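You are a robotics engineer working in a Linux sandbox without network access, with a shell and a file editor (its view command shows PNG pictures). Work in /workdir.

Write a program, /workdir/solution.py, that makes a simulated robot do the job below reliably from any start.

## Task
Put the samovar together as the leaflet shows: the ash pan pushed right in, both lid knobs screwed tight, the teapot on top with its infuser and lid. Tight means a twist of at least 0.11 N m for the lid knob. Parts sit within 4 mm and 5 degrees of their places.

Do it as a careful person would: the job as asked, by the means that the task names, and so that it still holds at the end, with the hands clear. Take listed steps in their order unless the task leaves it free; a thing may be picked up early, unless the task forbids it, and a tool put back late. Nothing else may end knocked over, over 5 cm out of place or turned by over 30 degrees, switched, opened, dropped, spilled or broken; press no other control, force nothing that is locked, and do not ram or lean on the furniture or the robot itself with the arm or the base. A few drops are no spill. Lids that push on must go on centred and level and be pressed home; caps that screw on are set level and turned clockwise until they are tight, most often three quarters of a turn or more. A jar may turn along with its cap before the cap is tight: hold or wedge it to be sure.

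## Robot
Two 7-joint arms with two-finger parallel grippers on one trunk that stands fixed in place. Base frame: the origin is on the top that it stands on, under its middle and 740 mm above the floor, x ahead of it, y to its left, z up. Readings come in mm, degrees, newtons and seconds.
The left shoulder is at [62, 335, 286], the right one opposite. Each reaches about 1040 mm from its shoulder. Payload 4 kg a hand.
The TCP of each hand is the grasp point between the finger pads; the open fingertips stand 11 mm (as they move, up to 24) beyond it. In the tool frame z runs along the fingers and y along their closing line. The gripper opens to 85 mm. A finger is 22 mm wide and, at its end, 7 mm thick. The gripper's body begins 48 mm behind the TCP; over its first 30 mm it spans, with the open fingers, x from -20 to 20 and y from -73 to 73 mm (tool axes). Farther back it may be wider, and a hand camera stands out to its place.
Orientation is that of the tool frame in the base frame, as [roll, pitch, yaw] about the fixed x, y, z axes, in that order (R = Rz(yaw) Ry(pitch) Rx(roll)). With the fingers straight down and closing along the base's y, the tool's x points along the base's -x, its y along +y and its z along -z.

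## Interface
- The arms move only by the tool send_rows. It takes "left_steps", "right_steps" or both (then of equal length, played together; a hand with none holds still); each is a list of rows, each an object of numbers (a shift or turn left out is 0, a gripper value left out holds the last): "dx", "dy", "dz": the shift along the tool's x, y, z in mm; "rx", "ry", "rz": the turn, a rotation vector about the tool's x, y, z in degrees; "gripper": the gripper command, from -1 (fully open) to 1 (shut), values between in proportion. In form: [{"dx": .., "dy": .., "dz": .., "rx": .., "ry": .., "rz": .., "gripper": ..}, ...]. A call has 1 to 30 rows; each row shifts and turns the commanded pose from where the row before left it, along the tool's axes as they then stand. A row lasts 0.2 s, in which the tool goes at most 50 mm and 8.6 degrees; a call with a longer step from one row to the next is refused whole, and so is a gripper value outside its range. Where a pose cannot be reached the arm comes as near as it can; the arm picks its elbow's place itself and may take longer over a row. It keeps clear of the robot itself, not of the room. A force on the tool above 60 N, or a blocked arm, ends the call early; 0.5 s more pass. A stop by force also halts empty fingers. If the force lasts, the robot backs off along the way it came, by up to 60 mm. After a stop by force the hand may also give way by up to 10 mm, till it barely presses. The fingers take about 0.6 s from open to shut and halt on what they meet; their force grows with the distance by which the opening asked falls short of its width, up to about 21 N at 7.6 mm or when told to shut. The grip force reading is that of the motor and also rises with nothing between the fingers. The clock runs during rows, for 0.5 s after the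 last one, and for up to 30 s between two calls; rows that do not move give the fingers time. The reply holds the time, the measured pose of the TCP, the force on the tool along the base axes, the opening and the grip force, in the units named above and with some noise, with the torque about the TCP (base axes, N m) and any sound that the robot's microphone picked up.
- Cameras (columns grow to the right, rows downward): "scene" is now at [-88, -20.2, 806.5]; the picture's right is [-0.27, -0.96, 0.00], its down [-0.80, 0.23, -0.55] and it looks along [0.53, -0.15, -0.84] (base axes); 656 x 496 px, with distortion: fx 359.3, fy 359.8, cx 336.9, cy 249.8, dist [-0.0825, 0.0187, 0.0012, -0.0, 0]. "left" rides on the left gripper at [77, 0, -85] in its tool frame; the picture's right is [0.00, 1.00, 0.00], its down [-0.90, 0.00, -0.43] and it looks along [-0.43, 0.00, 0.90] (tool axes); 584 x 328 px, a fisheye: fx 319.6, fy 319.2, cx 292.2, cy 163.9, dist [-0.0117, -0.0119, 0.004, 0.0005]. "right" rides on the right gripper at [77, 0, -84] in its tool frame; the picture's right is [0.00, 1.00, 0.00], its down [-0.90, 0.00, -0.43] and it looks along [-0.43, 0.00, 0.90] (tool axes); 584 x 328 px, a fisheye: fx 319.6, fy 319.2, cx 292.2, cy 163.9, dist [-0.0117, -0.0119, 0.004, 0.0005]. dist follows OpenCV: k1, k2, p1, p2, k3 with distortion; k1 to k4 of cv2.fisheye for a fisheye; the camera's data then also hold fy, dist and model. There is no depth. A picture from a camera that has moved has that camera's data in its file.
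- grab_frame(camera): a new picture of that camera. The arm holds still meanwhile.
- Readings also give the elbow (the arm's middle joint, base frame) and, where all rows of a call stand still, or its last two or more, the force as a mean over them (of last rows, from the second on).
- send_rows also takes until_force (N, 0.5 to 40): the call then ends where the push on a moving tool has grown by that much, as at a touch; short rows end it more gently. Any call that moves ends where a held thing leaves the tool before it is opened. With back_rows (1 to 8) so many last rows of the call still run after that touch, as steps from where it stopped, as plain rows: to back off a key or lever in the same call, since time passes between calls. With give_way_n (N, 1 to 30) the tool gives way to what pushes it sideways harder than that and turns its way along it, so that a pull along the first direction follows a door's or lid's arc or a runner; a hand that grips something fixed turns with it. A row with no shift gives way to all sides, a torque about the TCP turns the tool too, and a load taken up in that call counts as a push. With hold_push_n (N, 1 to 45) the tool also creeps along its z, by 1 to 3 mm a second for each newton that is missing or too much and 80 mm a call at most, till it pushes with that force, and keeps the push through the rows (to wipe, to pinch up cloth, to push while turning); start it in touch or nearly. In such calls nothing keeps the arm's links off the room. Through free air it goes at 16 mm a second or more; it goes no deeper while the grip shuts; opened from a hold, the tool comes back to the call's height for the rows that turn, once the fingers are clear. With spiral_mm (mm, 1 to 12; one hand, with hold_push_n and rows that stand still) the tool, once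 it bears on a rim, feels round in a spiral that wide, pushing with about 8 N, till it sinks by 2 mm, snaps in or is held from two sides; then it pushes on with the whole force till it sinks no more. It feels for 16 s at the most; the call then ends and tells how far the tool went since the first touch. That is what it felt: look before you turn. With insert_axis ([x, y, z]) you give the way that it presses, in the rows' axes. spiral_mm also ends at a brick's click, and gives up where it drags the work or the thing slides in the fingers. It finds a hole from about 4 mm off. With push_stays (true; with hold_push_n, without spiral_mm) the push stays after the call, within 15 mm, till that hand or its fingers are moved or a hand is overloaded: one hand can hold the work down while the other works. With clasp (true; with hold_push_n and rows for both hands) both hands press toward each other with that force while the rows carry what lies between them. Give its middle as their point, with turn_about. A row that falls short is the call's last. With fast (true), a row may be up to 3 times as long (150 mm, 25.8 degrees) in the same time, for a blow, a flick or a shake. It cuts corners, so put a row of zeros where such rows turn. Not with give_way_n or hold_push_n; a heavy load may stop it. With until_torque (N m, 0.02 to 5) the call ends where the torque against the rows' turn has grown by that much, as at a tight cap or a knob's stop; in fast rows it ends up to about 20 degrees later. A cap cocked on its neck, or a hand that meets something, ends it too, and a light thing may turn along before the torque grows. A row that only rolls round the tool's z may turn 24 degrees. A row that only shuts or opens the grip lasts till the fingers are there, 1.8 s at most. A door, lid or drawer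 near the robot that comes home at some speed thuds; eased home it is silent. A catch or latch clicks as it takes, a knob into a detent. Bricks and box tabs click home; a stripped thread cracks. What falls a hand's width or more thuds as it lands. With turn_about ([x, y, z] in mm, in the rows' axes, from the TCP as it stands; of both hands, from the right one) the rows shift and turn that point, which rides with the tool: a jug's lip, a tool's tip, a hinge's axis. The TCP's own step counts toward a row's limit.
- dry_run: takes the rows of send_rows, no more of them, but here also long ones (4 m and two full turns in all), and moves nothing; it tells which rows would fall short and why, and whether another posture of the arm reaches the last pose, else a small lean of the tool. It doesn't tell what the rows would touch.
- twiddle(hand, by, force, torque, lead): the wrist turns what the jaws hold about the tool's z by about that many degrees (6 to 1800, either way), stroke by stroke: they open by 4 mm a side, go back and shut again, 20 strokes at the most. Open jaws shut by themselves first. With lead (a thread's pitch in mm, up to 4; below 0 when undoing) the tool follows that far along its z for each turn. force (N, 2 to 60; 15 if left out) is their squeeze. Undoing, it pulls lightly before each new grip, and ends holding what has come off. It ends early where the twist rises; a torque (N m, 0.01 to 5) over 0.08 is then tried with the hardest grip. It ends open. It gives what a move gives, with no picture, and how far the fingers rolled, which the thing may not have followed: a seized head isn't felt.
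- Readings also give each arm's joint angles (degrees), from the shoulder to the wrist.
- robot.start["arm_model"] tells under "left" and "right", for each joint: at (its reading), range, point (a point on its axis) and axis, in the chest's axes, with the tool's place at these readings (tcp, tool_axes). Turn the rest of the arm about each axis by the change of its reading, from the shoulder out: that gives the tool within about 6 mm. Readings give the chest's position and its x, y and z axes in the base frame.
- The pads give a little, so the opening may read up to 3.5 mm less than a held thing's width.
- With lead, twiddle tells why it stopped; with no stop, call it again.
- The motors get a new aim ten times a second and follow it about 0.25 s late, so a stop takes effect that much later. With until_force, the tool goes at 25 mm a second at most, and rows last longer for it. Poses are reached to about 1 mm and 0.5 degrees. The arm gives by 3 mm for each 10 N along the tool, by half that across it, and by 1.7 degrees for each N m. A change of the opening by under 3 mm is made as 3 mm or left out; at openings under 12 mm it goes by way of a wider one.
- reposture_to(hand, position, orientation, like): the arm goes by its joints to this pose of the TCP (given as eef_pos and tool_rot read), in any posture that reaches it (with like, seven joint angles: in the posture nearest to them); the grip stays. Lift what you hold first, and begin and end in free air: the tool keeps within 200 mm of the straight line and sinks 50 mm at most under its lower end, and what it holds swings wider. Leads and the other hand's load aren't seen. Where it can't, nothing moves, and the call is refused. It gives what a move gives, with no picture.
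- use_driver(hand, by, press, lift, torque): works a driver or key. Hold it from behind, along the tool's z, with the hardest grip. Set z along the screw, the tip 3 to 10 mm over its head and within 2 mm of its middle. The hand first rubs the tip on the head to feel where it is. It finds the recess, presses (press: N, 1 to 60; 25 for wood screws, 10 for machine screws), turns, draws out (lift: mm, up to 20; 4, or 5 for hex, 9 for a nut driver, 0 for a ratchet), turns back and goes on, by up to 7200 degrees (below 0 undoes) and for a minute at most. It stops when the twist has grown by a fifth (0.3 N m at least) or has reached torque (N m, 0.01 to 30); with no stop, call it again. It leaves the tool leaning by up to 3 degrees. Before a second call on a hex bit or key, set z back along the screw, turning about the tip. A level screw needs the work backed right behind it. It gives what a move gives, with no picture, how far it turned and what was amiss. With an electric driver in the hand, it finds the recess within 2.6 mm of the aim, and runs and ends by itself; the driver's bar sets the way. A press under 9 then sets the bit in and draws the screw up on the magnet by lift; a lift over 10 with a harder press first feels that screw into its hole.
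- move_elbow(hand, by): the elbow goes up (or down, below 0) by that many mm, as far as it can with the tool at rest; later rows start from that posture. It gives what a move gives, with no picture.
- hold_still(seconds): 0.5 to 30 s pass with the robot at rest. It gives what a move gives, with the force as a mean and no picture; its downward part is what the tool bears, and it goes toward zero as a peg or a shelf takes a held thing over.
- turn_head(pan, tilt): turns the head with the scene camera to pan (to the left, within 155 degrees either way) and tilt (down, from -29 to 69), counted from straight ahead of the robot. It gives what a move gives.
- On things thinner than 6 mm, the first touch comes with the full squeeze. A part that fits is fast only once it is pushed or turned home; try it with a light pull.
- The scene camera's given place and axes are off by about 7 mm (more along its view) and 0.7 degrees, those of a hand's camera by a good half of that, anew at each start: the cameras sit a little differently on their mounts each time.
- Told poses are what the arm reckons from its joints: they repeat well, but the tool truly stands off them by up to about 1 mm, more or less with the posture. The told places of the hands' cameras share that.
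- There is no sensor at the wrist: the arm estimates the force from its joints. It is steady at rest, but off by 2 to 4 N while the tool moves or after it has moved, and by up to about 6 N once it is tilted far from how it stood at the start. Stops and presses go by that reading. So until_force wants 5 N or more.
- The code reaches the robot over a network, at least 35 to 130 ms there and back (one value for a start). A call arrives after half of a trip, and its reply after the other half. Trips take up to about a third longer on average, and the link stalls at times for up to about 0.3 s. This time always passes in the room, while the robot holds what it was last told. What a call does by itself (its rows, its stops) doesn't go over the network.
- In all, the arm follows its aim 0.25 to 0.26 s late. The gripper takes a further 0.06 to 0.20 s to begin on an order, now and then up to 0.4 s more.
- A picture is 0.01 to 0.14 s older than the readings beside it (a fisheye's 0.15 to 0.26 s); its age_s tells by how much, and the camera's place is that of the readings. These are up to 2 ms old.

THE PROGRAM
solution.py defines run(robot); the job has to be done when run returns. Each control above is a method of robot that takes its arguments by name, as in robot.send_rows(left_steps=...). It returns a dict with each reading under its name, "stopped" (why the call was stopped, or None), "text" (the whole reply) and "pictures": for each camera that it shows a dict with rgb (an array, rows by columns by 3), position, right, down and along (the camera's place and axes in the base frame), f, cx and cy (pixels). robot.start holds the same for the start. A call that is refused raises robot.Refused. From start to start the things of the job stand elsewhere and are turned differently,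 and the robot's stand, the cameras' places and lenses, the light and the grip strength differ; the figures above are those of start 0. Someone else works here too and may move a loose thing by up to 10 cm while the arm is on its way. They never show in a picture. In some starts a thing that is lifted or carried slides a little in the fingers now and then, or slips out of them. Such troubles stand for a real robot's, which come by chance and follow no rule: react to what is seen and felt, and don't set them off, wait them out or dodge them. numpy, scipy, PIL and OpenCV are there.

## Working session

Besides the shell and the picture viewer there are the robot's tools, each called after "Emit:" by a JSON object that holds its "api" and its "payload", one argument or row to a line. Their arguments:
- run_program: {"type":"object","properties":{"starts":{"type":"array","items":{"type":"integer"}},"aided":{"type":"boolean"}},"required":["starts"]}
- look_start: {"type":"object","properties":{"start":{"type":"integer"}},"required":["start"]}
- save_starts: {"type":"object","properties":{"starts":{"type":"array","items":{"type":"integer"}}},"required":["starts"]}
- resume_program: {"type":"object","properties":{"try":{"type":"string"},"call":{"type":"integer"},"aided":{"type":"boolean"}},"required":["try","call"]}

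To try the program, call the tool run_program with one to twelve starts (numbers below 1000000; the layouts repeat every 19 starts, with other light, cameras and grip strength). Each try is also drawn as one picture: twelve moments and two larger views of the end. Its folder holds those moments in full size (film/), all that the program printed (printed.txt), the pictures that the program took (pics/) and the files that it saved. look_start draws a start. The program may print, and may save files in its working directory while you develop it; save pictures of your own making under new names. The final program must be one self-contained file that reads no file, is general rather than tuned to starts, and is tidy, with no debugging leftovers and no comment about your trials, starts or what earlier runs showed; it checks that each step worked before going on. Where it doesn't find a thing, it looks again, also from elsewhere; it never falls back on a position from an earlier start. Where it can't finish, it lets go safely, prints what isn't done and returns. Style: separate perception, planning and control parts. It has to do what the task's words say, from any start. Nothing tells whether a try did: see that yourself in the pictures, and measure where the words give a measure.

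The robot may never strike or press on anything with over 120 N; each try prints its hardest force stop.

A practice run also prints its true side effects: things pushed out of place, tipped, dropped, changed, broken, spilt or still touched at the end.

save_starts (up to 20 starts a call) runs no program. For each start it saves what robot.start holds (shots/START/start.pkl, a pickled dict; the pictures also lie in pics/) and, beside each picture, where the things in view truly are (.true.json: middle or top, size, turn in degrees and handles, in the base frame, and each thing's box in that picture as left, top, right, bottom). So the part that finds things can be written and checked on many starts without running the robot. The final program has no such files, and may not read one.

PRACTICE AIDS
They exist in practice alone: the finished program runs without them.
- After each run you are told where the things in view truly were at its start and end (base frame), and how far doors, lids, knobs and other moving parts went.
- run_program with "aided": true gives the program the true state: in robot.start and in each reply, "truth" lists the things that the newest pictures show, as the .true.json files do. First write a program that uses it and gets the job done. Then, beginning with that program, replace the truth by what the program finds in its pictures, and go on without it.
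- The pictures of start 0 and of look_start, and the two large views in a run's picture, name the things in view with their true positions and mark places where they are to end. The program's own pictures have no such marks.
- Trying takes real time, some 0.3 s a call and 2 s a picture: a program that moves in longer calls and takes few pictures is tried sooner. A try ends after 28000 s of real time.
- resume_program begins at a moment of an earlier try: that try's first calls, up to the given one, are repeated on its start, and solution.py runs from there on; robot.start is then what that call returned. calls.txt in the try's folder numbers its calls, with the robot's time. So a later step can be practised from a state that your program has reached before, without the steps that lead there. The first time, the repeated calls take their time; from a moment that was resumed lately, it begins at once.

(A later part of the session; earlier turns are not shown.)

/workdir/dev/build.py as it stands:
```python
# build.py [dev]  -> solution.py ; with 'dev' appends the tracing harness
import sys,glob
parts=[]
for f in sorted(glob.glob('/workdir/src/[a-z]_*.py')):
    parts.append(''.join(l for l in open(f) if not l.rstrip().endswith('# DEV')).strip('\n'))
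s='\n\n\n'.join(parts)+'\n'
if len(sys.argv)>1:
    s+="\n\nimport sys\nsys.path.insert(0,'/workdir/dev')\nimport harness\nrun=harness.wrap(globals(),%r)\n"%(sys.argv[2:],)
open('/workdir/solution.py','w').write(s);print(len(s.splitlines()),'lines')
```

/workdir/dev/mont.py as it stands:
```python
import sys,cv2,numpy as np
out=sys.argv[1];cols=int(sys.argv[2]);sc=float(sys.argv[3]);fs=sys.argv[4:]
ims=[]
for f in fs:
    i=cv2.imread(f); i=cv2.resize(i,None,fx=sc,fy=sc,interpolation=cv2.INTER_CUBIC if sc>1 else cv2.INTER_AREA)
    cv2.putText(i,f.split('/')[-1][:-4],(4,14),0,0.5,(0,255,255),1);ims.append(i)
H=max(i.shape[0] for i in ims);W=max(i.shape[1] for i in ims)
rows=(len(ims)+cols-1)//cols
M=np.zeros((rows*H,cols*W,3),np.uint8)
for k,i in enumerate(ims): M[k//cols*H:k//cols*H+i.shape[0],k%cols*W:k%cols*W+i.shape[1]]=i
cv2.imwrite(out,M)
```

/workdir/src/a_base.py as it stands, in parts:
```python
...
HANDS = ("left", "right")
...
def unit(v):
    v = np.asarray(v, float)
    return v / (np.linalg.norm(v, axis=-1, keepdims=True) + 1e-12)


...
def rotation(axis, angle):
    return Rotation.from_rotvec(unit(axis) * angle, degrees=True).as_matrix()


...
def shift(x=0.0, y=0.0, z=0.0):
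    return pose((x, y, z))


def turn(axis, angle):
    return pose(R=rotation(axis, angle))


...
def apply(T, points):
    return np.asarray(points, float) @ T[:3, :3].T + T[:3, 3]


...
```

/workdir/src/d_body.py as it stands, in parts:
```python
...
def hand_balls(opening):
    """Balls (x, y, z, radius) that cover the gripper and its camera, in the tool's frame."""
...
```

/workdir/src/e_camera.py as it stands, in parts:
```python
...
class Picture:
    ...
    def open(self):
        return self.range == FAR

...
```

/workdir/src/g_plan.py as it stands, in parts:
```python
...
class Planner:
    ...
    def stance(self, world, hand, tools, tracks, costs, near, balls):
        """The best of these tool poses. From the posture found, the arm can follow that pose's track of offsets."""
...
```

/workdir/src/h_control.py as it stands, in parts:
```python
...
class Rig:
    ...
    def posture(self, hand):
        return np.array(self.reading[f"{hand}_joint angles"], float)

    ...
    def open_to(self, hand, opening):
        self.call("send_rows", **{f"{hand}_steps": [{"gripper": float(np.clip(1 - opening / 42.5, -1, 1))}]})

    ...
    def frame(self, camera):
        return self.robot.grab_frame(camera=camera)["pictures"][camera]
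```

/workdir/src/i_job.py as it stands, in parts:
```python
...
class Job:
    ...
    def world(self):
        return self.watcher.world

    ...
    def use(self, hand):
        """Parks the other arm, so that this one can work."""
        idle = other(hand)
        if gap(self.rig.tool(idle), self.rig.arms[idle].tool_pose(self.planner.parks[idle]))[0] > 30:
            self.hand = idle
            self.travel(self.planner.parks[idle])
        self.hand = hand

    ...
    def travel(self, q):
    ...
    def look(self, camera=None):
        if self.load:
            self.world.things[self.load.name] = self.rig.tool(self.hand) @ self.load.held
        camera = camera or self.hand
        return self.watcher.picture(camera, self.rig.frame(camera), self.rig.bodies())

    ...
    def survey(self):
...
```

```bash
cd /workdir && cat src/e_camera.py src/f_vision.py
```

```text
from d_body import *  # DEV

# ======================================================================================
# Perception
# ======================================================================================


FAR = 1e5


class Picture:
    """One picture with its camera. Pixels are (column, row)."""

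    def __init__(self, camera, data, mount=np.eye(4)):
        axes = Rotation.from_matrix(np.column_stack([data["right"], data["down"], data["along"]])).as_matrix()
        self.camera, self.told = camera, pose(data["position"], axes)
        self.T = self.told @ mount
        self.focal, self.middle = np.array([data["f"], data.get("fy", data["f"])]), np.array([data["cx"], data["cy"]])
        self.fisheye, self.dist = data.get("model") == "fisheye", np.array(data.get("dist", np.zeros(5)), float)
        self.rgb = np.asarray(data["rgb"], np.float32) / 255
        self.range = np.zeros(self.rgb.shape[:2], np.float32)  # how far each pixel sees before the robot is in the way
        self.range[3:-3, 3:-3] = FAR
        self.white = self.tints = self.light = None

    @property
    def eye(self):
        return self.T[:3, 3]

    @property
    def open(self):
        return self.range == FAR

    def distort(self, xy):
        k, r2 = self.dist, np.sum(xy ** 2, -1, keepdims=True)
        if self.fisheye:
            return xy * (1 + r2 * (k[0] + r2 * (k[1] + r2 * (k[2] + r2 * k[3]))))
        r2, cross = np.minimum(r2, 2.5), 2 * xy[..., :1] * xy[..., 1:]
        return xy * (1 + r2 * (k[0] + r2 * (k[1] + r2 * k[4]))) + k[2:4] * cross + k[3:1:-1] * (r2 + 2 * xy ** 2)

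    def project(self, points):
        p = (points - self.eye) @ self.T[:3, :3]
        if self.fisheye:
            xy = unit(p[..., :2]) * np.minimum(np.arctan2(np.hypot(p[..., :1], p[..., 1:2]), p[..., 2:]), 1.6)
        else:
            xy = np.clip(p[..., :2] / np.maximum(p[..., 2:], 1.0), -5, 5)
        return self.distort(xy) * self.focal + self.middle

    def rays(self, pixels):
        xy = seen = (pixels - self.middle) / self.focal
        for _ in range(8):
            xy = xy + seen - self.distort(xy)
        r = np.linalg.norm(xy, axis=-1, keepdims=True)
        p = np.concatenate([unit(xy) * np.sin(r), np.cos(r)] if self.fisheye else [xy, np.ones_like(r)], -1)
        return unit(p) @ self.T[:3, :3].T

    def on_level(self, pixels, z=0.0):
        rays = self.rays(pixels)
        return self.eye + rays * (z - self.eye[2]) / np.minimum(rays[..., 2:], -0.02)

    def pixel_size(self, point):
        return np.linalg.norm(point - self.eye) / self.focal[0]

    def silhouette(self, lumps, grow=0):
        """A mask of what these convex sets of points cover."""
        mask = np.zeros(self.range.shape, np.uint8)
        for points in lumps:
            points = points[(points - self.eye) @ self.T[:3, 2] > 5]
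            if len(points):
                cv2.fillConvexPoly(mask, cv2.convexHull(self.project(points).round().astype(np.int32)), 1)
        return cv2.dilate(mask, np.ones((2 * grow + 1,) * 2, np.uint8)) > 0

    def outline_of(self, shape, T, grow=0):
        return self.silhouette((apply(T, points) for points in shape.lumps()), grow)

    def hide_balls(self, balls):
        a = np.linspace(0, 2 * np.pi, 12, endpoint=False)[:, None]
        circle = np.cos(a) * X + np.sin(a) * Y
        for ball in balls:
            way = ball[:3] - self.eye
            covered = self.silhouette([apply(frame(ball[:3], way, self.T[:3, 0]), (ball[3] + 8) * circle)])
            self.range[covered] = np.minimum(self.range[covered], np.linalg.norm(way) - ball[3])

    def shows_at(self, pixels, depth):
        return sample(self.range, pixels, cv2.INTER_NEAREST) > depth

    def shows(self, points):
        return self.shows_at(self.project(points), np.linalg.norm(points - self.eye, axis=-1))

    def unmasked(self):
        twin = copy.copy(self)
        twin.range = np.full_like(self.range, FAR)
        return twin

    def balance(self, world, white=None):
        """Takes the table's colour as white, or the one given if little of the table shows."""
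        pixels = np.mgrid[0:self.rgb.shape[1]:5, 0:self.rgb.shape[0]:5].reshape(2, -1).T.astype(float)
        points, smooth = self.on_level(pixels), cv2.GaussianBlur(self.rgb, (0, 0), 0.7)
        bare = (world.inside_table(points) > 20) & self.shows(points)
        bare[bare] = cast_all(world.things, self.eye, self.rays(pixels[bare]))[1] == TABLE
        if bare.sum() > 150 or white is None:
            white = table_white(sample(smooth, pixels[bare] if bare.sum() > 150 else pixels))
        self.white, self.tints = white, tints(smooth, white).astype(np.float32)
        self.light = cv2.GaussianBlur((self.rgb * 0.75 / white.mean()).astype(np.float32) ** 2.2, (0, 0), 0.6)


def in_sight(things):
    return [(name, T) for name, T in things.items() if name not in ("head", "wall")]


def cast_all(things, eye, rays):
    """Distance, material, normal and owner of the first surface that each ray meets."""
    depth, material = eye[2] / np.maximum(-rays[:, 2], 1e-3), np.full(len(rays), TABLE)
    normal, owner = np.tile(Z, (len(rays), 1)), np.full(len(rays), "", object)
    for name, T in in_sight(things):
        d, m, n = SHAPES[kind_of(name)].cast(apply(inverse(T), eye), rays @ T[:3, :3])
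        first = d < depth
        depth[first], material[first], normal[first], owner[first] = d[first], m[first], n[first] @ T[:3, :3].T, name
    return depth, material, normal, owner


def sample(image, pixels, how=cv2.INTER_LINEAR):
    """The image's values at pixels of any array shape; zero outside."""
    flat = pixels.reshape(-1, 2).astype(np.float32)
    padded = np.vstack([flat, np.zeros((1000 - len(flat) % 1000, 2), np.float32)]).reshape(-1, 1000, 2)
    return cv2.remap(image, padded, None, how).reshape(-1, *image.shape[2:])[:len(flat)].reshape(pixels.shape[:-1] + image.shape[2:])


def tints(rgb, white):
    """Redness, yellowness and brightness as logarithms, all zero for the table."""
    log = np.log(rgb / white + 0.03)
    return np.stack([log[..., 0] - log[..., 1], log[..., 1] - log[..., 2], np.log(np.mean(rgb / white, -1) + 0.03)], -1)


# Each material's tints lie along a line: its end in the shade, its end in the light, and the spread about it.
TINTS = np.array([
    [(0.01, 0.02, -0.45), (0.00, 0.00, 0.10), (0.025, 0.03, 0.22)],
    [(0.64, 0.56, -0.90), (0.17, 0.18, 0.00), (0.07, 0.08, 0.40)],
    [(0.32, 1.15, -1.50), (0.08, 0.27, 0.00), (0.07, 0.15, 0.42)],
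    [(0.25, 0.37, -0.95), (0.17, 0.24, 0.00), (0.04, 0.05, 0.22)],
    [(-0.9, -0.1, -0.90), (-0.2, -0.04, -0.3), (0.10, 0.07, 0.32)],
    [(0.12, 0.12, -2.60), (0.03, 0.01, -1.10), (0.08, 0.08, 0.25)],
    [(0.30, 0.18, -2.00), (0.18, 0.09, -0.75), (0.06, 0.08, 0.25)],
    [(0.06, 0.07, -1.75), (0.01, 0.02, -0.70), (0.045, 0.05, 0.22)],
    [(0.02, 0.02, -0.75), (0.00, 0.00, 0.25), (0.045, 0.05, 0.30)],
    [(0.03, 0.04, -0.60), (0.00, 0.00, 0.20), (0.06, 0.06, 0.28)],
    [(0.17, 0.12, -3.20), (0.08, 0.08, -1.80), (0.14, 0.15, 0.32)],
    [(0.00, 0.00, -2.00), (0.00, 0.00, 0.00), (9.00, 9.00, 9.00)],
], np.float32)

# How plainly an edge between two materials shows.
CONTRAST = np.clip(0.3 + cdist(*[TINTS[:, :2].mean(1) * (1.5, 1.5, 0.7)] * 2), 0, 1)


def misfit(tint, material):
    shade, light, spread = np.moveaxis(TINTS[material], -2, 0)
    off, line = (tint - shade) / spread, (light - shade) / spread
    along, length = np.einsum("...i,...i", off, line), np.sum(line ** 2, -1)
    nearest = np.clip(along / length, 0, 1)
    return np.einsum("...i,...i", off, off) - nearest * (2 * along - nearest * length)


def suits(tint, material):
    """From 0 to 1, how well tints suit a material."""
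    return 1 / (1 + (misfit(tint, material) / 10) ** 2)


def likelihood(tint, material):
    shade, light, spread = TINTS[material]
    volume = 2 * np.pi * np.prod(spread) * (2.5 + np.linalg.norm((light - shade) / spread))
    return np.maximum(-misfit(tint, material) / 2 - np.log(volume), -5)


def table_white(rgb):
    """The table's colour among these samples: the commonest of the pale, bright ones."""
    t = tints(rgb, np.ones(3))
    rgb = rgb[np.abs(t[:, :2]).max(1) < max(0.25, np.percentile(np.abs(t[:, :2]).max(1), 5))]
    white = np.median(rgb[rgb.mean(1) >= np.percentile(rgb.mean(1), 50)], 0)
    t = tints(rgb, white)
    return np.median(rgb[(np.abs(t[:, :2]).max(1) < 0.08) & (np.abs(t[:, 2]) < 0.3)], 0)


def find_table(pictures):
    """The rectangle that holds most of what looks like the table: its pose, with x lengthwise, and half sizes."""
    cell, reach = 8.0, 1400
    grid = np.mgrid[-reach:reach:cell, -reach:reach:cell, 0:1].transpose(1, 2, 3, 0)[:, :, 0]
    ahead = (np.abs(grid[..., 0] - 250) < 250) & (np.abs(grid[..., 1]) < 300)
    votes, counts = np.zeros((2, *grid.shape[:2]), np.float32)
    for picture in pictures:
        seen, rgb = picture.shows(grid), sample(cv2.blur(picture.rgb, (3, 3)), picture.project(grid))
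        if (seen & ahead).sum() > 300:
            t = tints(rgb, table_white(rgb[seen & ahead]))
            votes += seen * np.where((np.abs(t[..., :2]).max(-1) < 0.07) & (t[..., 2] > -0.5), 1, -1)
            counts += seen
    patches = ndimage.label(ndimage.binary_opening(votes > 0))[0]
    votes[(votes > 0) & ~np.isin(patches, patches[ahead & (patches > 0)])] = 0
    votes, best = votes / np.maximum(counts, 1) - 0.02, (-np.inf,)
    for yaw in np.arange(-45, 45, 1.0):
        turned = sample(votes, (grid @ rotation(Z, yaw).T)[..., 1::-1] / cell + reach / cell)
        total, low, high = cv2.integral(turned), np.full(2, len(votes) // 2 - 15), np.full(2, len(votes) // 2 + 15)
        for axis in (0, 1) * 3:
            sums = np.take(total, high[1 - axis], 1 - axis) - np.take(total, low[1 - axis], 1 - axis)
            high[axis] = np.argmax(sums - np.minimum.accumulate(sums))
            low[axis] = np.argmin(sums[:high[axis] + 1])
        best = max(best, (sums[high[1]] - sums[low[1]], yaw, *low, *high))
    low, high = (np.reshape(best[2:], (2, 2)) - 0.5) * cell - reach
    T, half = turn(Z, best[1]) @ shift(*(low + high) / 2), (high - low) / 2
    return (T, half) if half[0] > half[1] else (T @ turn(Z, 90), half[::-1])


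def wall_behind(table, leaflet):
    """The wall runs along the table's long edge at the leaflet's back."""
    T, half = table
    if T[:3, 1] @ leaflet[:3, 1] < 0:
        T = T @ turn(Z, 180)
    return T @ shift(y=min(half[1], TABLE_DEPTH - half[1]) + 10)
from e_camera import *  # DEV


class Faces:
    """Samples of one thing's surface that a picture should show, and the share of the thing that they are."""

    def __init__(self, picture, things, name):
        shape, T = SHAPES[kind_of(name)], things[name]
        corners = picture.project(apply(T, shape.skin))
        low, high = corners.min(0) - 2, corners.max(0) + 2
        self.step = max(1.0, np.sqrt(np.prod(high - low) / 1000))
        pixels = np.mgrid[low[0]:high[0]:self.step, low[1]:high[1]:self.step].reshape(2, -1).T
        rays = picture.rays(pixels)
        depth, material, _ = shape.cast(apply(inverse(T), picture.eye), rays @ T[:3, :3])
        hit = np.flatnonzero(np.isfinite(depth))
        others = {each: pose for each, pose in things.items() if each != name}
        seen = hit[(cast_all(others, picture.eye, rays[hit])[0] > depth[hit] - 2) & picture.shows_at(pixels[hit], depth[hit])]
        self.points, self.pixels = picture.eye + rays[seen] * depth[seen, None], pixels[seen]
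        self.material, self.share = material[seen], len(seen) / max(len(hit), 1)


class Edges:
    """Samples of one thing's edges that a picture should show."""

    def __init__(self, picture, things, name, spacing=None):
        shape, T, eye = SHAPES[kind_of(name)], things[name], picture.eye
        size = picture.pixel_size(apply(T, shape.centre))
        points, tangents = shape.edges(apply(inverse(T), eye), size * (spacing or np.clip(shape.radius / size / 20, 1.5, 4)))
        points, tangents = apply(T, points), tangents @ T[:3, :3].T
        sides = np.cross(unit(points - eye), tangents)
        keep = picture.shows(points) & (np.linalg.norm(sides, axis=1) > 0.3)
        points, tangents, sides = points[keep], tangents[keep], unit(sides[keep])
        rays = unit(np.vstack([unit(points - eye) + way * sides for way in (-3e-4, 3e-4)]))
        depth, material, normal, _ = (np.array(np.split(each, 2)) for each in cast_all(things, eye, rays))
        depth = depth - np.linalg.norm(points - eye, axis=1)
        sharp = (np.abs(depth[0] - depth[1]) > 3) | (material[0] != material[1])
        keep = (depth.max(0) > -1.5) & (np.abs(depth.min(0)) < 5) & (sharp | (np.sum(normal[0] * normal[1], 1) < 0.7))
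        self.points, self.materials = points[keep], material[:, keep]
        self.worth = np.where(sharp, CONTRAST[material[0], material[1]], 0.15)[keep]
        self.pixels = picture.project(self.points)
        self.along = unit(picture.project(self.points + 0.01 * tangents[keep]) - self.pixels)
        across = (picture.project(self.points + 0.01 * sides[keep]) - self.pixels) / 0.01
        across -= self.along * np.sum(across * self.along, 1, keepdims=True)
        self.across, self.slopes = unit(across), sides[keep] * np.linalg.norm(across, axis=1, keepdims=True)

    def matches(self, picture, reach):
        """Where steps in colour lie across each sample, in pixels, and how much each looks like that edge."""
        s = np.arange(-reach - 1.5, reach + 1.51, 0.5)
        line = self.pixels[:, None] + self.across[:, None] * s[:, None]
        lines = np.array([sample(picture.light, line + k * self.along[:, None]) for k in (-1, 0, 1)])
        light = lines.mean(0)
        step = np.linalg.norm(light[:, 2:] - light[:, :-2], axis=2)
        slant = np.linalg.norm(lines[2] - lines[0], axis=2)[:, 3:-3] / 2
        before, peak, after = step[:, 1:-3], step[:, 2:-2], step[:, 3:-1]
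        strength = (peak - slant) / (light[:, 3:-3].mean(2) + 0.005) ** 0.55
        shown = picture.shows_at(line[:, 3:-3], np.linalg.norm(self.points - picture.eye, axis=1)[:, None])
        strength *= (peak >= before) & (peak > after) & shown
        tint = sample(picture.tints, line)
        colours = suits(tint[:, :-6], self.materials[0, :, None]) + suits(tint[:, 6:], self.materials[1, :, None])
        offsets = s[3:-3] + np.clip(0.25 * (before - after) / np.minimum(before - 2 * peak + after, -1e-9), -0.3, 0.3)
        return offsets, np.clip((strength - 0.03) / 0.2, 0, 2) ** 0.7 * (0.3 + 0.35 * colours)

    def rates(self, pivot):
        """How many pixels the samples move for each shift and turn of the pivot's frame."""
        turning = np.radians(np.cross(self.points - pivot[:3, 3], self.slopes))
        return np.hstack([self.slopes @ pivot[:3, :3], turning @ pivot[:3, :3]])


@dataclass
class Group:
    """Things that move as one, and how far they may be off in shifts and turns of the pivot's frame."""
    names: list
    pivot: np.ndarray
    freedom: tuple
    focus: float = np.inf  # edges farther than this from the pivot count little


def screw(x):
    return pose(x[:3], Rotation.from_rotvec(x[3:], degrees=True).as_matrix())


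def adjust(pictures, things, groups, reaches=(5, 2.5), mount=np.zeros(6)):
    """Moves the groups till their edges lie on those in the pictures. Given a freedom, the camera's mount moves too."""
    spread, start = np.concatenate([*(group.freedom for group in groups), mount]) + 1e-4, dict(things)
    x, things, mounted = np.zeros(len(spread)), dict(things), [picture.T for picture in pictures]
    for reach in reaches:
        rows = []
        for picture, (k, group) in itertools.product(pictures, enumerate(groups)):
            for name in group.names:
                edges = Edges(picture, things, name)
                J = np.zeros((len(edges.points), len(x)))
                J[:, 6 * k:6 * k + 6], J[:, -6:] = edges.rates(group.pivot), -edges.rates(picture.T)
                found, strength = edges.matches(picture, reach)
                near = np.exp(-np.sum((edges.points - group.pivot[:3, 3]) ** 2, 1) / group.focus ** 2)
                rows.append((J, found + (J @ x)[:, None], strength, edges.worth * (0.05 + near)))
        J, offsets, strengths, worth = map(np.concatenate, zip(*rows))
        for width in np.geomspace(reach * 0.7, 0.6, 10):
            odds = strengths * np.exp(-0.5 * ((offsets - (J @ x)[:, None]) / width) ** 2)
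            odds *= (worth / (odds.sum(1) + 0.15))[:, None]
            x = np.linalg.solve(J.T @ (J * odds.sum(1)[:, None]) + np.diag(spread ** -2.0), J.T @ np.sum(odds * offsets, 1))
        for k, group in enumerate(groups):
            change = group.pivot @ screw(x[6 * k:6 * k + 6]) @ inverse(group.pivot)
            things.update({name: change @ start[name] for name in group.names})
        for picture, T in zip(pictures, mounted):
            picture.T = T @ screw(x[-6:])
    return things


@dataclass
class Verdict:
    """How much of a thing is in view, and how well its edges and colours agree with the picture."""
    share: float
    edges: float
    colours: float

    @property
    def quality(self):
        return self.edges * self.colours

    @property
    def found(self):
        return self.share > 0.35 and self.quality > 0.5 + 0.15 * (1 - self.share)


def judge(picture, things, name):
    faces, edges = Faces(picture, things, name), Edges(picture, things, name)
    if len(faces.points) < 10 or len(edges.points) < 10:
        return Verdict(0.0, 0.0, 0.0)
    offsets, strengths = edges.matches(picture, 2.0)
    support = np.minimum(2 * strengths, 1) * np.exp(-0.5 * (offsets / 1.2) ** 2)
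    colours = suits(sample(picture.tints, faces.pixels), faces.material)
    return Verdict(faces.share, np.average(support.max(1), weights=edges.worth), colours.mean())


SEEDS = dict(boiler=2, lid=2, infuser=8, knob=5, handle=5)


class Evidence:
    """For each pixel, what speaks for each material and for edges of six directions, beyond the things known."""

    def __init__(self, picture, world):
        self.picture = picture
        self.likely = np.array([likelihood(picture.tints, material) for material in range(ANY)])
        self.known = np.logaddexp(self.likely[TABLE], -2.5)
        T, half = world.table
        top = apply(T, np.mgrid[-1:1:40j, -1:1:40j, 0:1].reshape(3, -1).T * [*(half - 8), 0])
        self.clear = picture.open & picture.silhouette([top])
        smooth = cv2.GaussianBlur(picture.rgb, (0, 0), 0.7)
        dx, dy = (cv2.Sobel(smooth, -1, *way, scale=1 / 8) / (smooth.mean(2, keepdims=True) + 0.2) for way in ((1, 0), (0, 1)))
        steps = [np.abs(dx * np.cos(a) + dy * np.sin(a)).max(2) for a in np.arange(6, dtype=np.float32) * np.pi / 6]
        self.steps = np.array([cv2.GaussianBlur(np.clip(18 * (step - across) - 0.2, 0, 1.3), (0, 0), 0.8) - 0.25
                               for step, across in zip(steps, steps[3:] + steps[:3])])
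        self.stack = None
        for name, T in in_sight(world.things):
            self.explain(name, T)

    def explain(self, name, T):
        covered = self.picture.outline_of(SHAPES[kind_of(name)], T, 1)
        if name == "block":
            self.known[covered] = np.logaddexp(self.likely[WOOD][covered], -2.5)
            self.steps[:, covered] *= 0.5
        else:
            self.clear &= ~covered
        self.stack = None

    def at(self, channels, pixels):
        if self.stack is None:
            self.stack = np.concatenate([np.clip((self.likely - self.known) / 2, -1, 1), self.steps]) * self.clear
            self.stack[[STEEL, CREAM]] = 0
            self.stack[:, [0, -1]] = self.stack[:, :, [0, -1]] = 0
        height, width = self.clear.shape
        columns, rows = (np.clip(pixels[..., i] + 0.5, 0, end - 1).astype(np.int32) for i, end in enumerate((width, height)))
        return self.stack.ravel()[(channels * height + rows) * width + columns]

    def slide(self, kind, T, step, count):
        """The best of the poses that lie on a level grid about T, after its score."""
        picture, things = self.picture.unmasked(), {kind: T}
        faces = Faces(picture, things, kind)
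        edges = Edges(picture, things, kind, 1.5 * faces.step)
        plain = faces.material < ANY
        direction = np.round(np.arctan2(edges.across[:, 1], edges.across[:, 0]) * 6 / np.pi).astype(int) % 6
        points, channels = np.vstack([faces.points[plain], edges.points]), np.r_[faces.material[plain], ANY + direction]
        weights = np.r_[np.full(plain.sum(), faces.step), 5 * edges.worth] * faces.step
        offsets = step * np.mgrid[-count:count + 1, -count:count + 1].reshape(2, -1).T
        pixels = picture.project(points)
        rates = np.array([(picture.project(points + axis) - pixels).ravel() for axis in (X, Y)])
        scores = self.at(channels, pixels + (offsets @ rates).reshape(len(offsets), -1, 2)) @ weights
        return scores.max(), moved(T, [*offsets[scores.argmax()], 0])

    def best_near(self, kind, rest, spot, span):
        """The best pose of a part that rests in that way within span of a spot on its floor, after its score."""
        shape, size, upright = SHAPES[kind], self.picture.pixel_size(spot), rest[0] % 180 == rest[1] % 180 == 0
        period = 360 if not upright else 0 if REPEATS[kind] == ROUND else 360 / REPEATS[kind]
        step, bulky = max(1.3 * size, span / 10), upright and kind in ("boiler", "lid", "teapot")
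        rounds = [(np.arange(0, period, 60 if bulky else 20), step, int(span / step) + 1), ([-7, 0, 7], step / 2.5, 4)]
        rounds += [(np.arange(0, period, 10), step / 6, 1)] * bulky + [([-3, 0, 3], step / 6, 3)]
        score, T = 0.0, resting(kind, rest, spot[0], spot[1], 0, spot[2])
        for yaws, step, count in rounds:
            about = pose(T[:3, 3] if bulky else apply(T, shape.centre))
            tries = [self.slide(kind, about @ turn(Z, yaw) @ inverse(about) @ T, step, count) for yaw in (yaws if period else [0])]
            score, T = max(tries, key=lambda found: found[0])
            if score < 0:
                break
        return score, T

    def seeds(self, kind, world):
        """Spots on the table or the block where the part's colours gather."""
        shape, (T, half), cell = SHAPES[kind], world.table, 4.0
        grid = apply(T, np.mgrid[-half[0]:half[0]:cell, -half[1]:half[1]:cell, 0:1].transpose(1, 2, 3, 0)[:, :, 0])
        grid[..., 2] = world.floor(grid)
        pixels = self.picture.project(grid + shape.centre[2] * Z)
        signs = np.maximum(0, np.max([self.at(material, pixels) for material in SIGNS[kind]], 0))
        busy = np.maximum(0, np.max([self.at(ANY + direction, pixels) for direction in range(6)], 0))
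        signs, busy = (ndimage.gaussian_filter(each, shape.radius / cell / 3.5) for each in (signs, busy))
        signs *= np.minimum(1, 12 * busy)
        peaks = (signs == ndimage.maximum_filter(signs, int(1.5 * shape.radius / cell) | 1)) & (signs > 0.05)
        return grid[peaks][np.argsort(-signs[peaks])]


def level_group(world, name, slack=8.0, yaw=10.0):
    """A thing on its own, free to shift and turn on its floor."""
    return Group([name], pose(world.middle(name)), (slack, slack, 0, 0, 0, yaw))


def discover(picture, world, names, fallen=()):
    """Looks all over the table for these things, and returns the poses of those that it finds."""
    evidence, found, world = Evidence(picture, world), {}, world.changed()

    def candidates(name):
        kind = kind_of(name)
        for spot in evidence.seeds(kind, world)[:SEEDS.get(kind, 3)]:
            for rest in RESTS[kind][:None if kind in (*fallen, "knob") else 1]:
                score, T = evidence.best_near(kind, rest, spot, SHAPES[kind].radius * 0.6 + 6)
                for flip in FLIPS.get(kind, [0]) if score > 0 else []:
                    there = world.changed(**{name: T @ turn(Z, flip)})
                    things = adjust([picture], there.things, [level_group(there, name)], (4, 2))
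                    verdict = judge(picture, things, name)
                    if verdict.found and world.has_place(name, things[name]):
                        yield evidence.slide(kind, things[name], 0.0, 0)[0] * verdict.quality ** 2, name, things[name]

    for batch in (["boiler"], ["lid", "block", "teapot"], ["ring", "potlid", "pan", "insert"], ["infuser", "knob", "handle"]):
        for _ in range(2):
            wanted = {kind_of(name): name for name in reversed(names) if kind_of(name) in batch and name not in found}
            offers = sorted((offer for name in wanted.values() for offer in candidates(name)), key=lambda offer: -offer[0])
            for _, name, T in offers:
                if name not in found and world.has_place(name, T):
                    found[name] = world.things[name] = T
                    evidence.explain(name, T)
            if not offers:
                break
    return found


def find_leaflet(pictures, world):
    """Where the leaflet's rows of drawings match best: how many of the twelve do, and its pose."""
    panels = np.array([(x, y, 0) for y in (220, 131, 40) for x in (-147, -49, 49, 147)])
    hues = np.array([1, 1, 1, 1, 1, 1, 1, 1, -1, -1, 1, 1])
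    marks = apply(LEAFLET_FACE, panels[:, None] + [(-8, -8, 0), (8, -8, 0), (0, 8, 0), (-44, 0, 0), (44, 0, 0)])
    layers = []
    for picture in pictures:
        shown = picture.open & ~np.any([picture.outline_of(SHAPES[kind_of(name)], T, 2) for name, T in in_sight(world.things)
                                        if name != "leaflet"], 0)
        layers.append(np.dstack([picture.tints[..., 0], suits(picture.tints, CREAM), shown]).astype(np.float32))

    def match(spots, R):
        scores = []
        for picture, layer in zip(pictures, layers):
            red, paper, shown = np.moveaxis(sample(layer, picture.project(spots[:, None, None] + marks @ R.T)), -1, 0)
            ink = np.clip(hues * (red[..., :3].mean(-1) - red[..., 3:].mean(-1)) / (0.09 + 0.04 * hues), 0, 1)
            facing = (picture.eye - spots - R @ LEAFLET_FACE[:3, 3]) @ R @ LEAFLET_FACE[:3, 2] > 30
            scores.append((1.5 * ink * paper[..., 3:].min(-1) - 0.5) * shown.min(-1) * facing[:, None])
        total = np.sum(scores, (0, 2))
        return total.max(), np.max(scores, 0)[total.argmax()].sum(), pose(spots[total.argmax()], R)

    T, half = world.table
    back = np.mgrid[100 - half[0]:half[0] - 100:16, 0:half[1] - 60:16, 0:1].reshape(3, -1).T
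    best = max((match(apply(T, back * side), T[:3, :3] @ rotation(Z, 90 - 90 * side + yaw))
                for side in (1, -1) for yaw in range(-42, 43, 6)), key=lambda found: found[0])[2]
    near = np.mgrid[-20:21:4, -20:21:4, 0:1].reshape(3, -1).T + best[:3, 3]
    return max((match(near, best[:3, :3] @ rotation(Z, yaw)) for yaw in range(-6, 7)), key=lambda found: found[0])[1:]
```

```bash
cd /workdir && python3 dev/mont.py /tmp/m.png 2 1.35 runs/011_start4/pics/{037,041,045,055,057,064}_right.png
```

```text
(no output)
```

View /tmp/m.png

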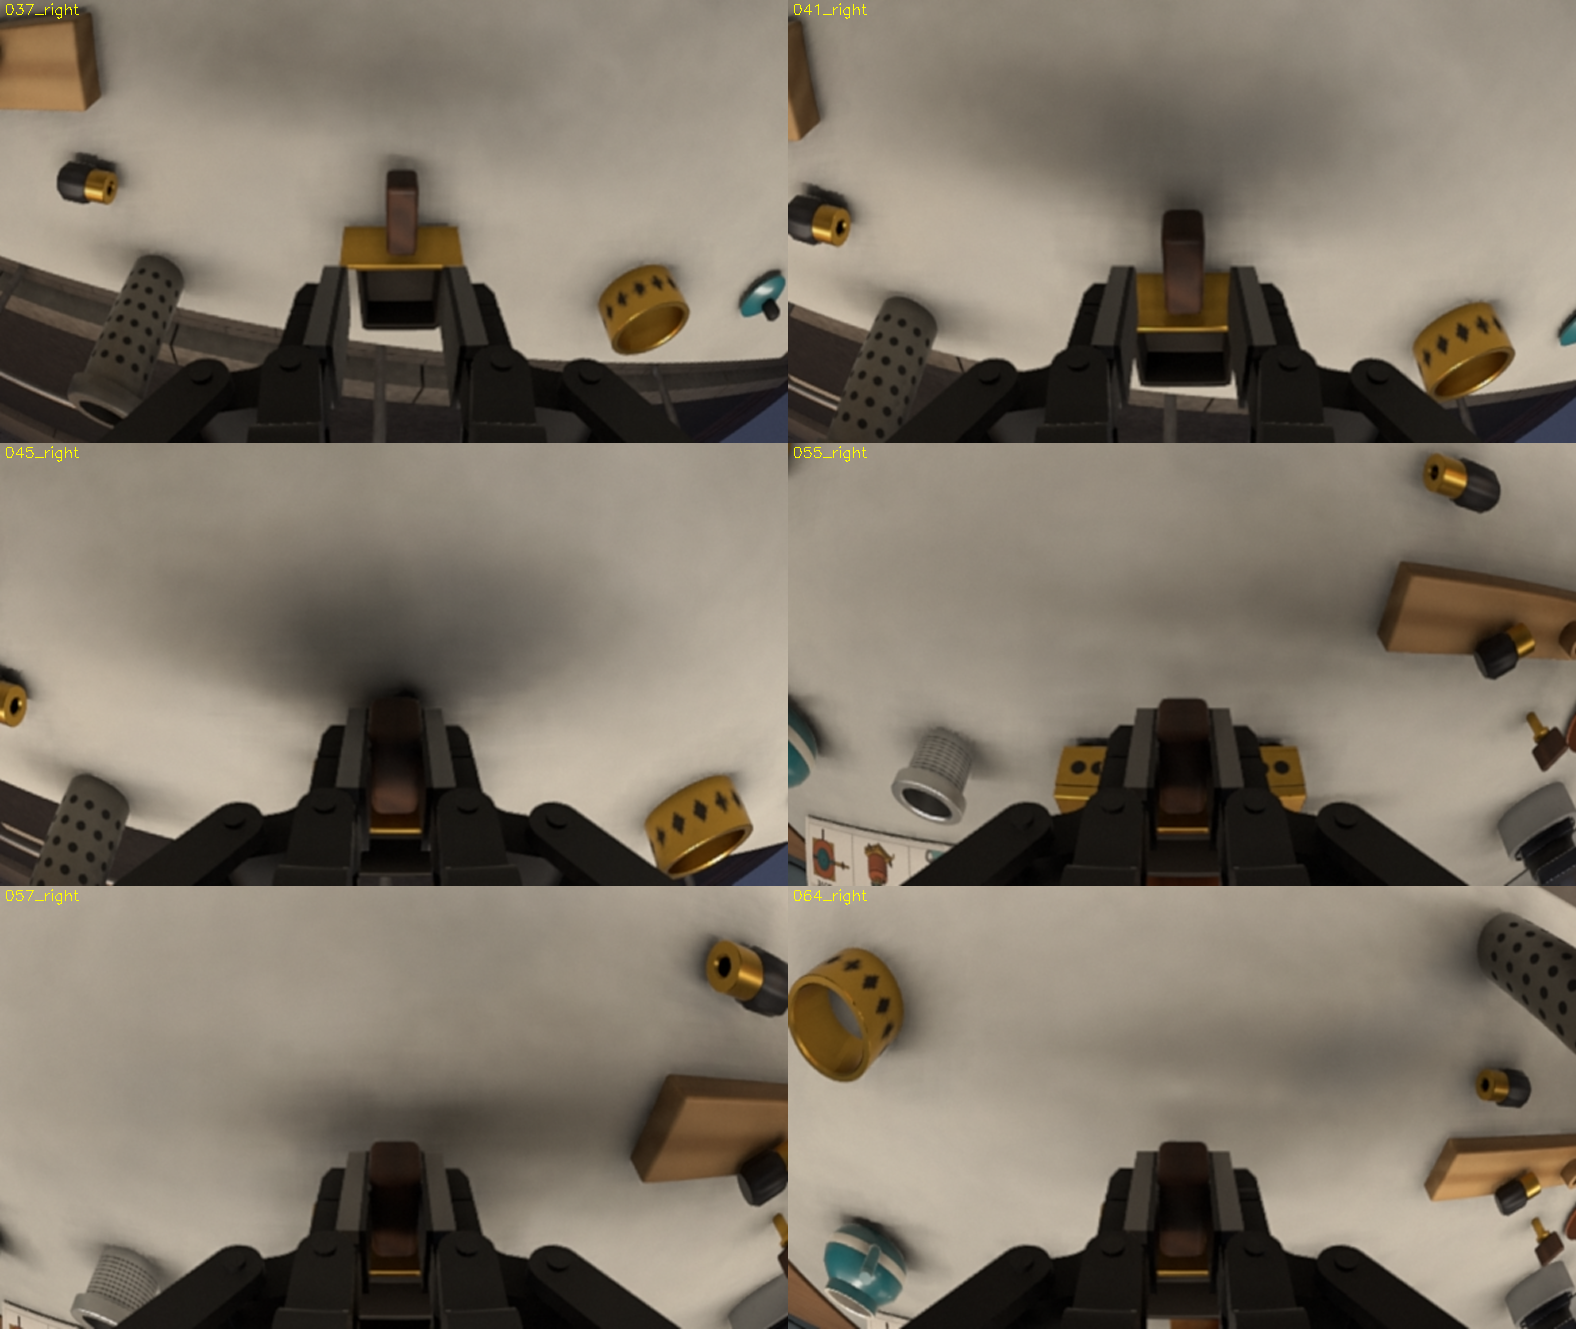

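```bash
cd /workdir && cat > dev/x_slot.py <<'E'
# close views of slot, pan (aided; after the survey)
def _assemble(self):
    self.survey()
    w=self.world;rig=self.rig;out=[]
    B=w.things['boiler']
    def shot(point,dirn,dist,tag):
        best=None
        for hand in HANDS:
            tools=[]
            for roll in range(0,360,30):
                C=frame(point-unit(dirn)*dist,dirn,rotation(dirn,roll)@np.array([.1,.2,1.]))
                # camera looks along (-.43,0,.9); aim a bit above the fingers
                T=C@turn(Y,20)@shift(-77,0,85)
                tools.append(T)
            st=self.planner.stance(self.world,hand,tools,[[0*Z]]*len(tools),[0]*len(tools),rig.posture(hand),hand_balls(85.))
            if st and (best is None or st.cost<best[1].cost): best=hand,st
        if not best: P('no view',tag);return
        try:
            self.use(best[0]);rig.open_to(best[0],85);self.travel(best[1].q)
        except Trouble as t: P(tag,t);return
        p=self.look();out.append((tag,p.camera,p.T,p.told));P('shot',tag,p.camera,p.eye)
    R=B[:3,:3]
    for az,el,d in [(0,25,190),(0,45,170),(30,30,190),(-30,30,190),(0,10,260)]:
        shot(apply(B,(0,-70,28)),R@rotation(Z,az)@rotation(X,-el)@Y,d,'slot %d %d'%(az,el))
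    Pn=w.things['pan']
    for az,el,d in [(0,85,150),(90,35,170),(180,35,170),(270,35,170),(130,45,160)]:
        shot(apply(Pn,(0,20,10)),Pn[:3,:3]@rotation(Z,az)@rotation(X,-el)@Y,d,'pan %d %d'%(az,el))
    import pickle;pickle.dump((out,self.world.things,self.watcher.mounts),open('shots.pkl','wb'))
Job.assemble=_assemble
E
python3 dev/build.py dev /workdir/dev/x_slot.py
```

```text
2093 lines
```

Emit:
{"api": "run_program", "payload": {
  "starts": [4],
  "aided": true
}}

```text
start 4: the program ran to its end; ended at 209 s after 74 calls; force stops 0; side effects: none; picture: runs/012_start4/film.png
truly, at the start (base frame, mm): samovar boiler middle [325.0, 202.0, 90.0], turned 46.0 degrees; ash pan middle [580.0, 89.0, 14.0], turned -125.0 degrees; tap handle middle [220.0, -15.0, 24.0], turned -149.0 degrees; charcoal insert middle [514.0, -49.0, 51.0], turned -23.0 degrees; boiler lid middle [138.0, -122.0, 16.0], turned 56.0 degrees; teapot ring middle [714.0, 192.0, 16.0], turned 125.0 degrees; enamel teapot middle [638.0, 438.0, 36.0], turned 88.0 degrees; tea infuser middle [504.0, 315.0, 26.0], turned 94.0 degrees; teapot lid middle [812.0, 306.0, 16.0], turned 21.0 degrees; lid knob middle [352.0, 1.0, 27.0], turned -95.0 degrees; lid knob middle [443.0, -16.0, 11.0], turned 41.0 degrees; small parts block middle [349.0, -13.0, 15.0], turned 45.0 degrees; samovar leaflet middle [398.0, 598.0, 133.0], turned 51.0 degrees
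truly, at the end (base frame, mm): samovar boiler middle [325.0, 202.0, 90.0], turned 46.0 degrees; ash pan middle [580.0, 89.0, 14.0], turned -125.0 degrees; tap handle middle [220.0, -15.0, 24.0], turned -149.0 degrees; charcoal insert middle [514.0, -49.0, 51.0], turned -23.0 degrees; boiler lid middle [138.0, -122.0, 16.0], turned 56.0 degrees; teapot ring middle [714.0, 192.0, 16.0], turned 125.0 degrees; enamel teapot middle [638.0, 438.0, 36.0], turned 88.0 degrees; tea infuser middle [504.0, 315.0, 26.0], turned 94.0 degrees; teapot lid middle [812.0, 306.0, 16.0], turned 21.0 degrees; lid knob middle [352.0, 1.0, 27.0], turned -95.0 degrees; lid knob middle [443.0, -16.0, 11.0], turned 41.0 degrees; small parts block middle [349.0, -13.0, 15.0], turned 45.0 degrees
[0 t0 c4] room [1304.  864.] drawings 8.7 [401. 609.] <leaflet est-true [ 2.3 10.8  3.9] yaw -0.0 tilt 0.0/0> <boiler est-true [ 4.3  9.6 -0. ] yaw 0.1 tilt 0.0/0>
[10 t34 c9] mount left [-3.77  4.8  -3.09  0.32  0.27  0.06] [np.float64(0.67), np.float64(0.68), np.float64(0.66), np.float64(0.62)] <boiler est-true [0.2 0.1 0. ] yaw 0.3 tilt 0.0/0>
[22 t73 c13] mount right [ 1.63  2.66  1.12  0.18 -0.31  0.85] [np.float64(0.67), np.float64(0.75), np.float64(0.68), np.float64(0.64)] <boiler est-true [-0.6  0.9 -0. ] yaw -0.6 tilt 0.0/0>
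[24 t78 c15] mount scene [ 2.45  0.66 -7.35 -0.42  0.33  0.53]
[24 t78 c22] room [1304.  864.] drawings 10.1 [401. 599.] <leaflet est-true [2.4 1.3 3.9] yaw -0.0 tilt 0.0/0> <boiler est-true [-0.6  0.9 -0. ] yaw -0.6 tilt 0.0/0>
[24 t78 c27]   review scene changed ['block new', 'teapot new', 'ring new', 'pan new', 'insert new', 'potlid new', 'knob 1 new', 'handle new', 'infuser new'] missing ['knob 2']
[24 t78 c32]   review left changed ['potlid 9', 'knob 2 new'] missing []
[24 t78 c33]   review right changed ['teapot 9'] missing []
[24 t78 c33]   review left changed ['lid 9', 'handle 7'] missing []
[24 t78 c34]   review right changed ['handle 7'] missing []
[24 t78 c35] mount scene [-11.02 -11.22  -6.61  -1.14   1.27   0.46]
[24 t78 c36]   review scene changed ['lid new', 'ring new', 'potlid new'] missing []
[28 t109 c36] shot slot 0 25 right [522.63  62.8  109.88]
[33 t118 c36] shot slot 0 45 right [487.02  96.79 144.98]
[39 t130 c37] shot slot 30 30 left [564.85 145.87 126.79]
[43 t135 c37] shot slot -30 30 left [448.69  25.5  129.97]
[52 t156 c37] shot slot 0 10 right [583.8    5.23  75.54]
[59 t173 c37] shot pan 0 85 left [577.06  84.03 163.51]
[59 t173 c38] no view pan 90 35
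[64 t186 c38] shot pan 180 35 right [691.14  -2.71 107.73]
[70 t202 c38] shot pan 270 35 left [660.32 196.98 110.21]
[74 t209 c38] shot pan 130 45 left [593.8  -32.82 128.49]
Not done: pan, handle, insert, lid, knob 1, knob 2, ring, teapot, infuser, potlid
[74 t209 c38] END real 197 s
```

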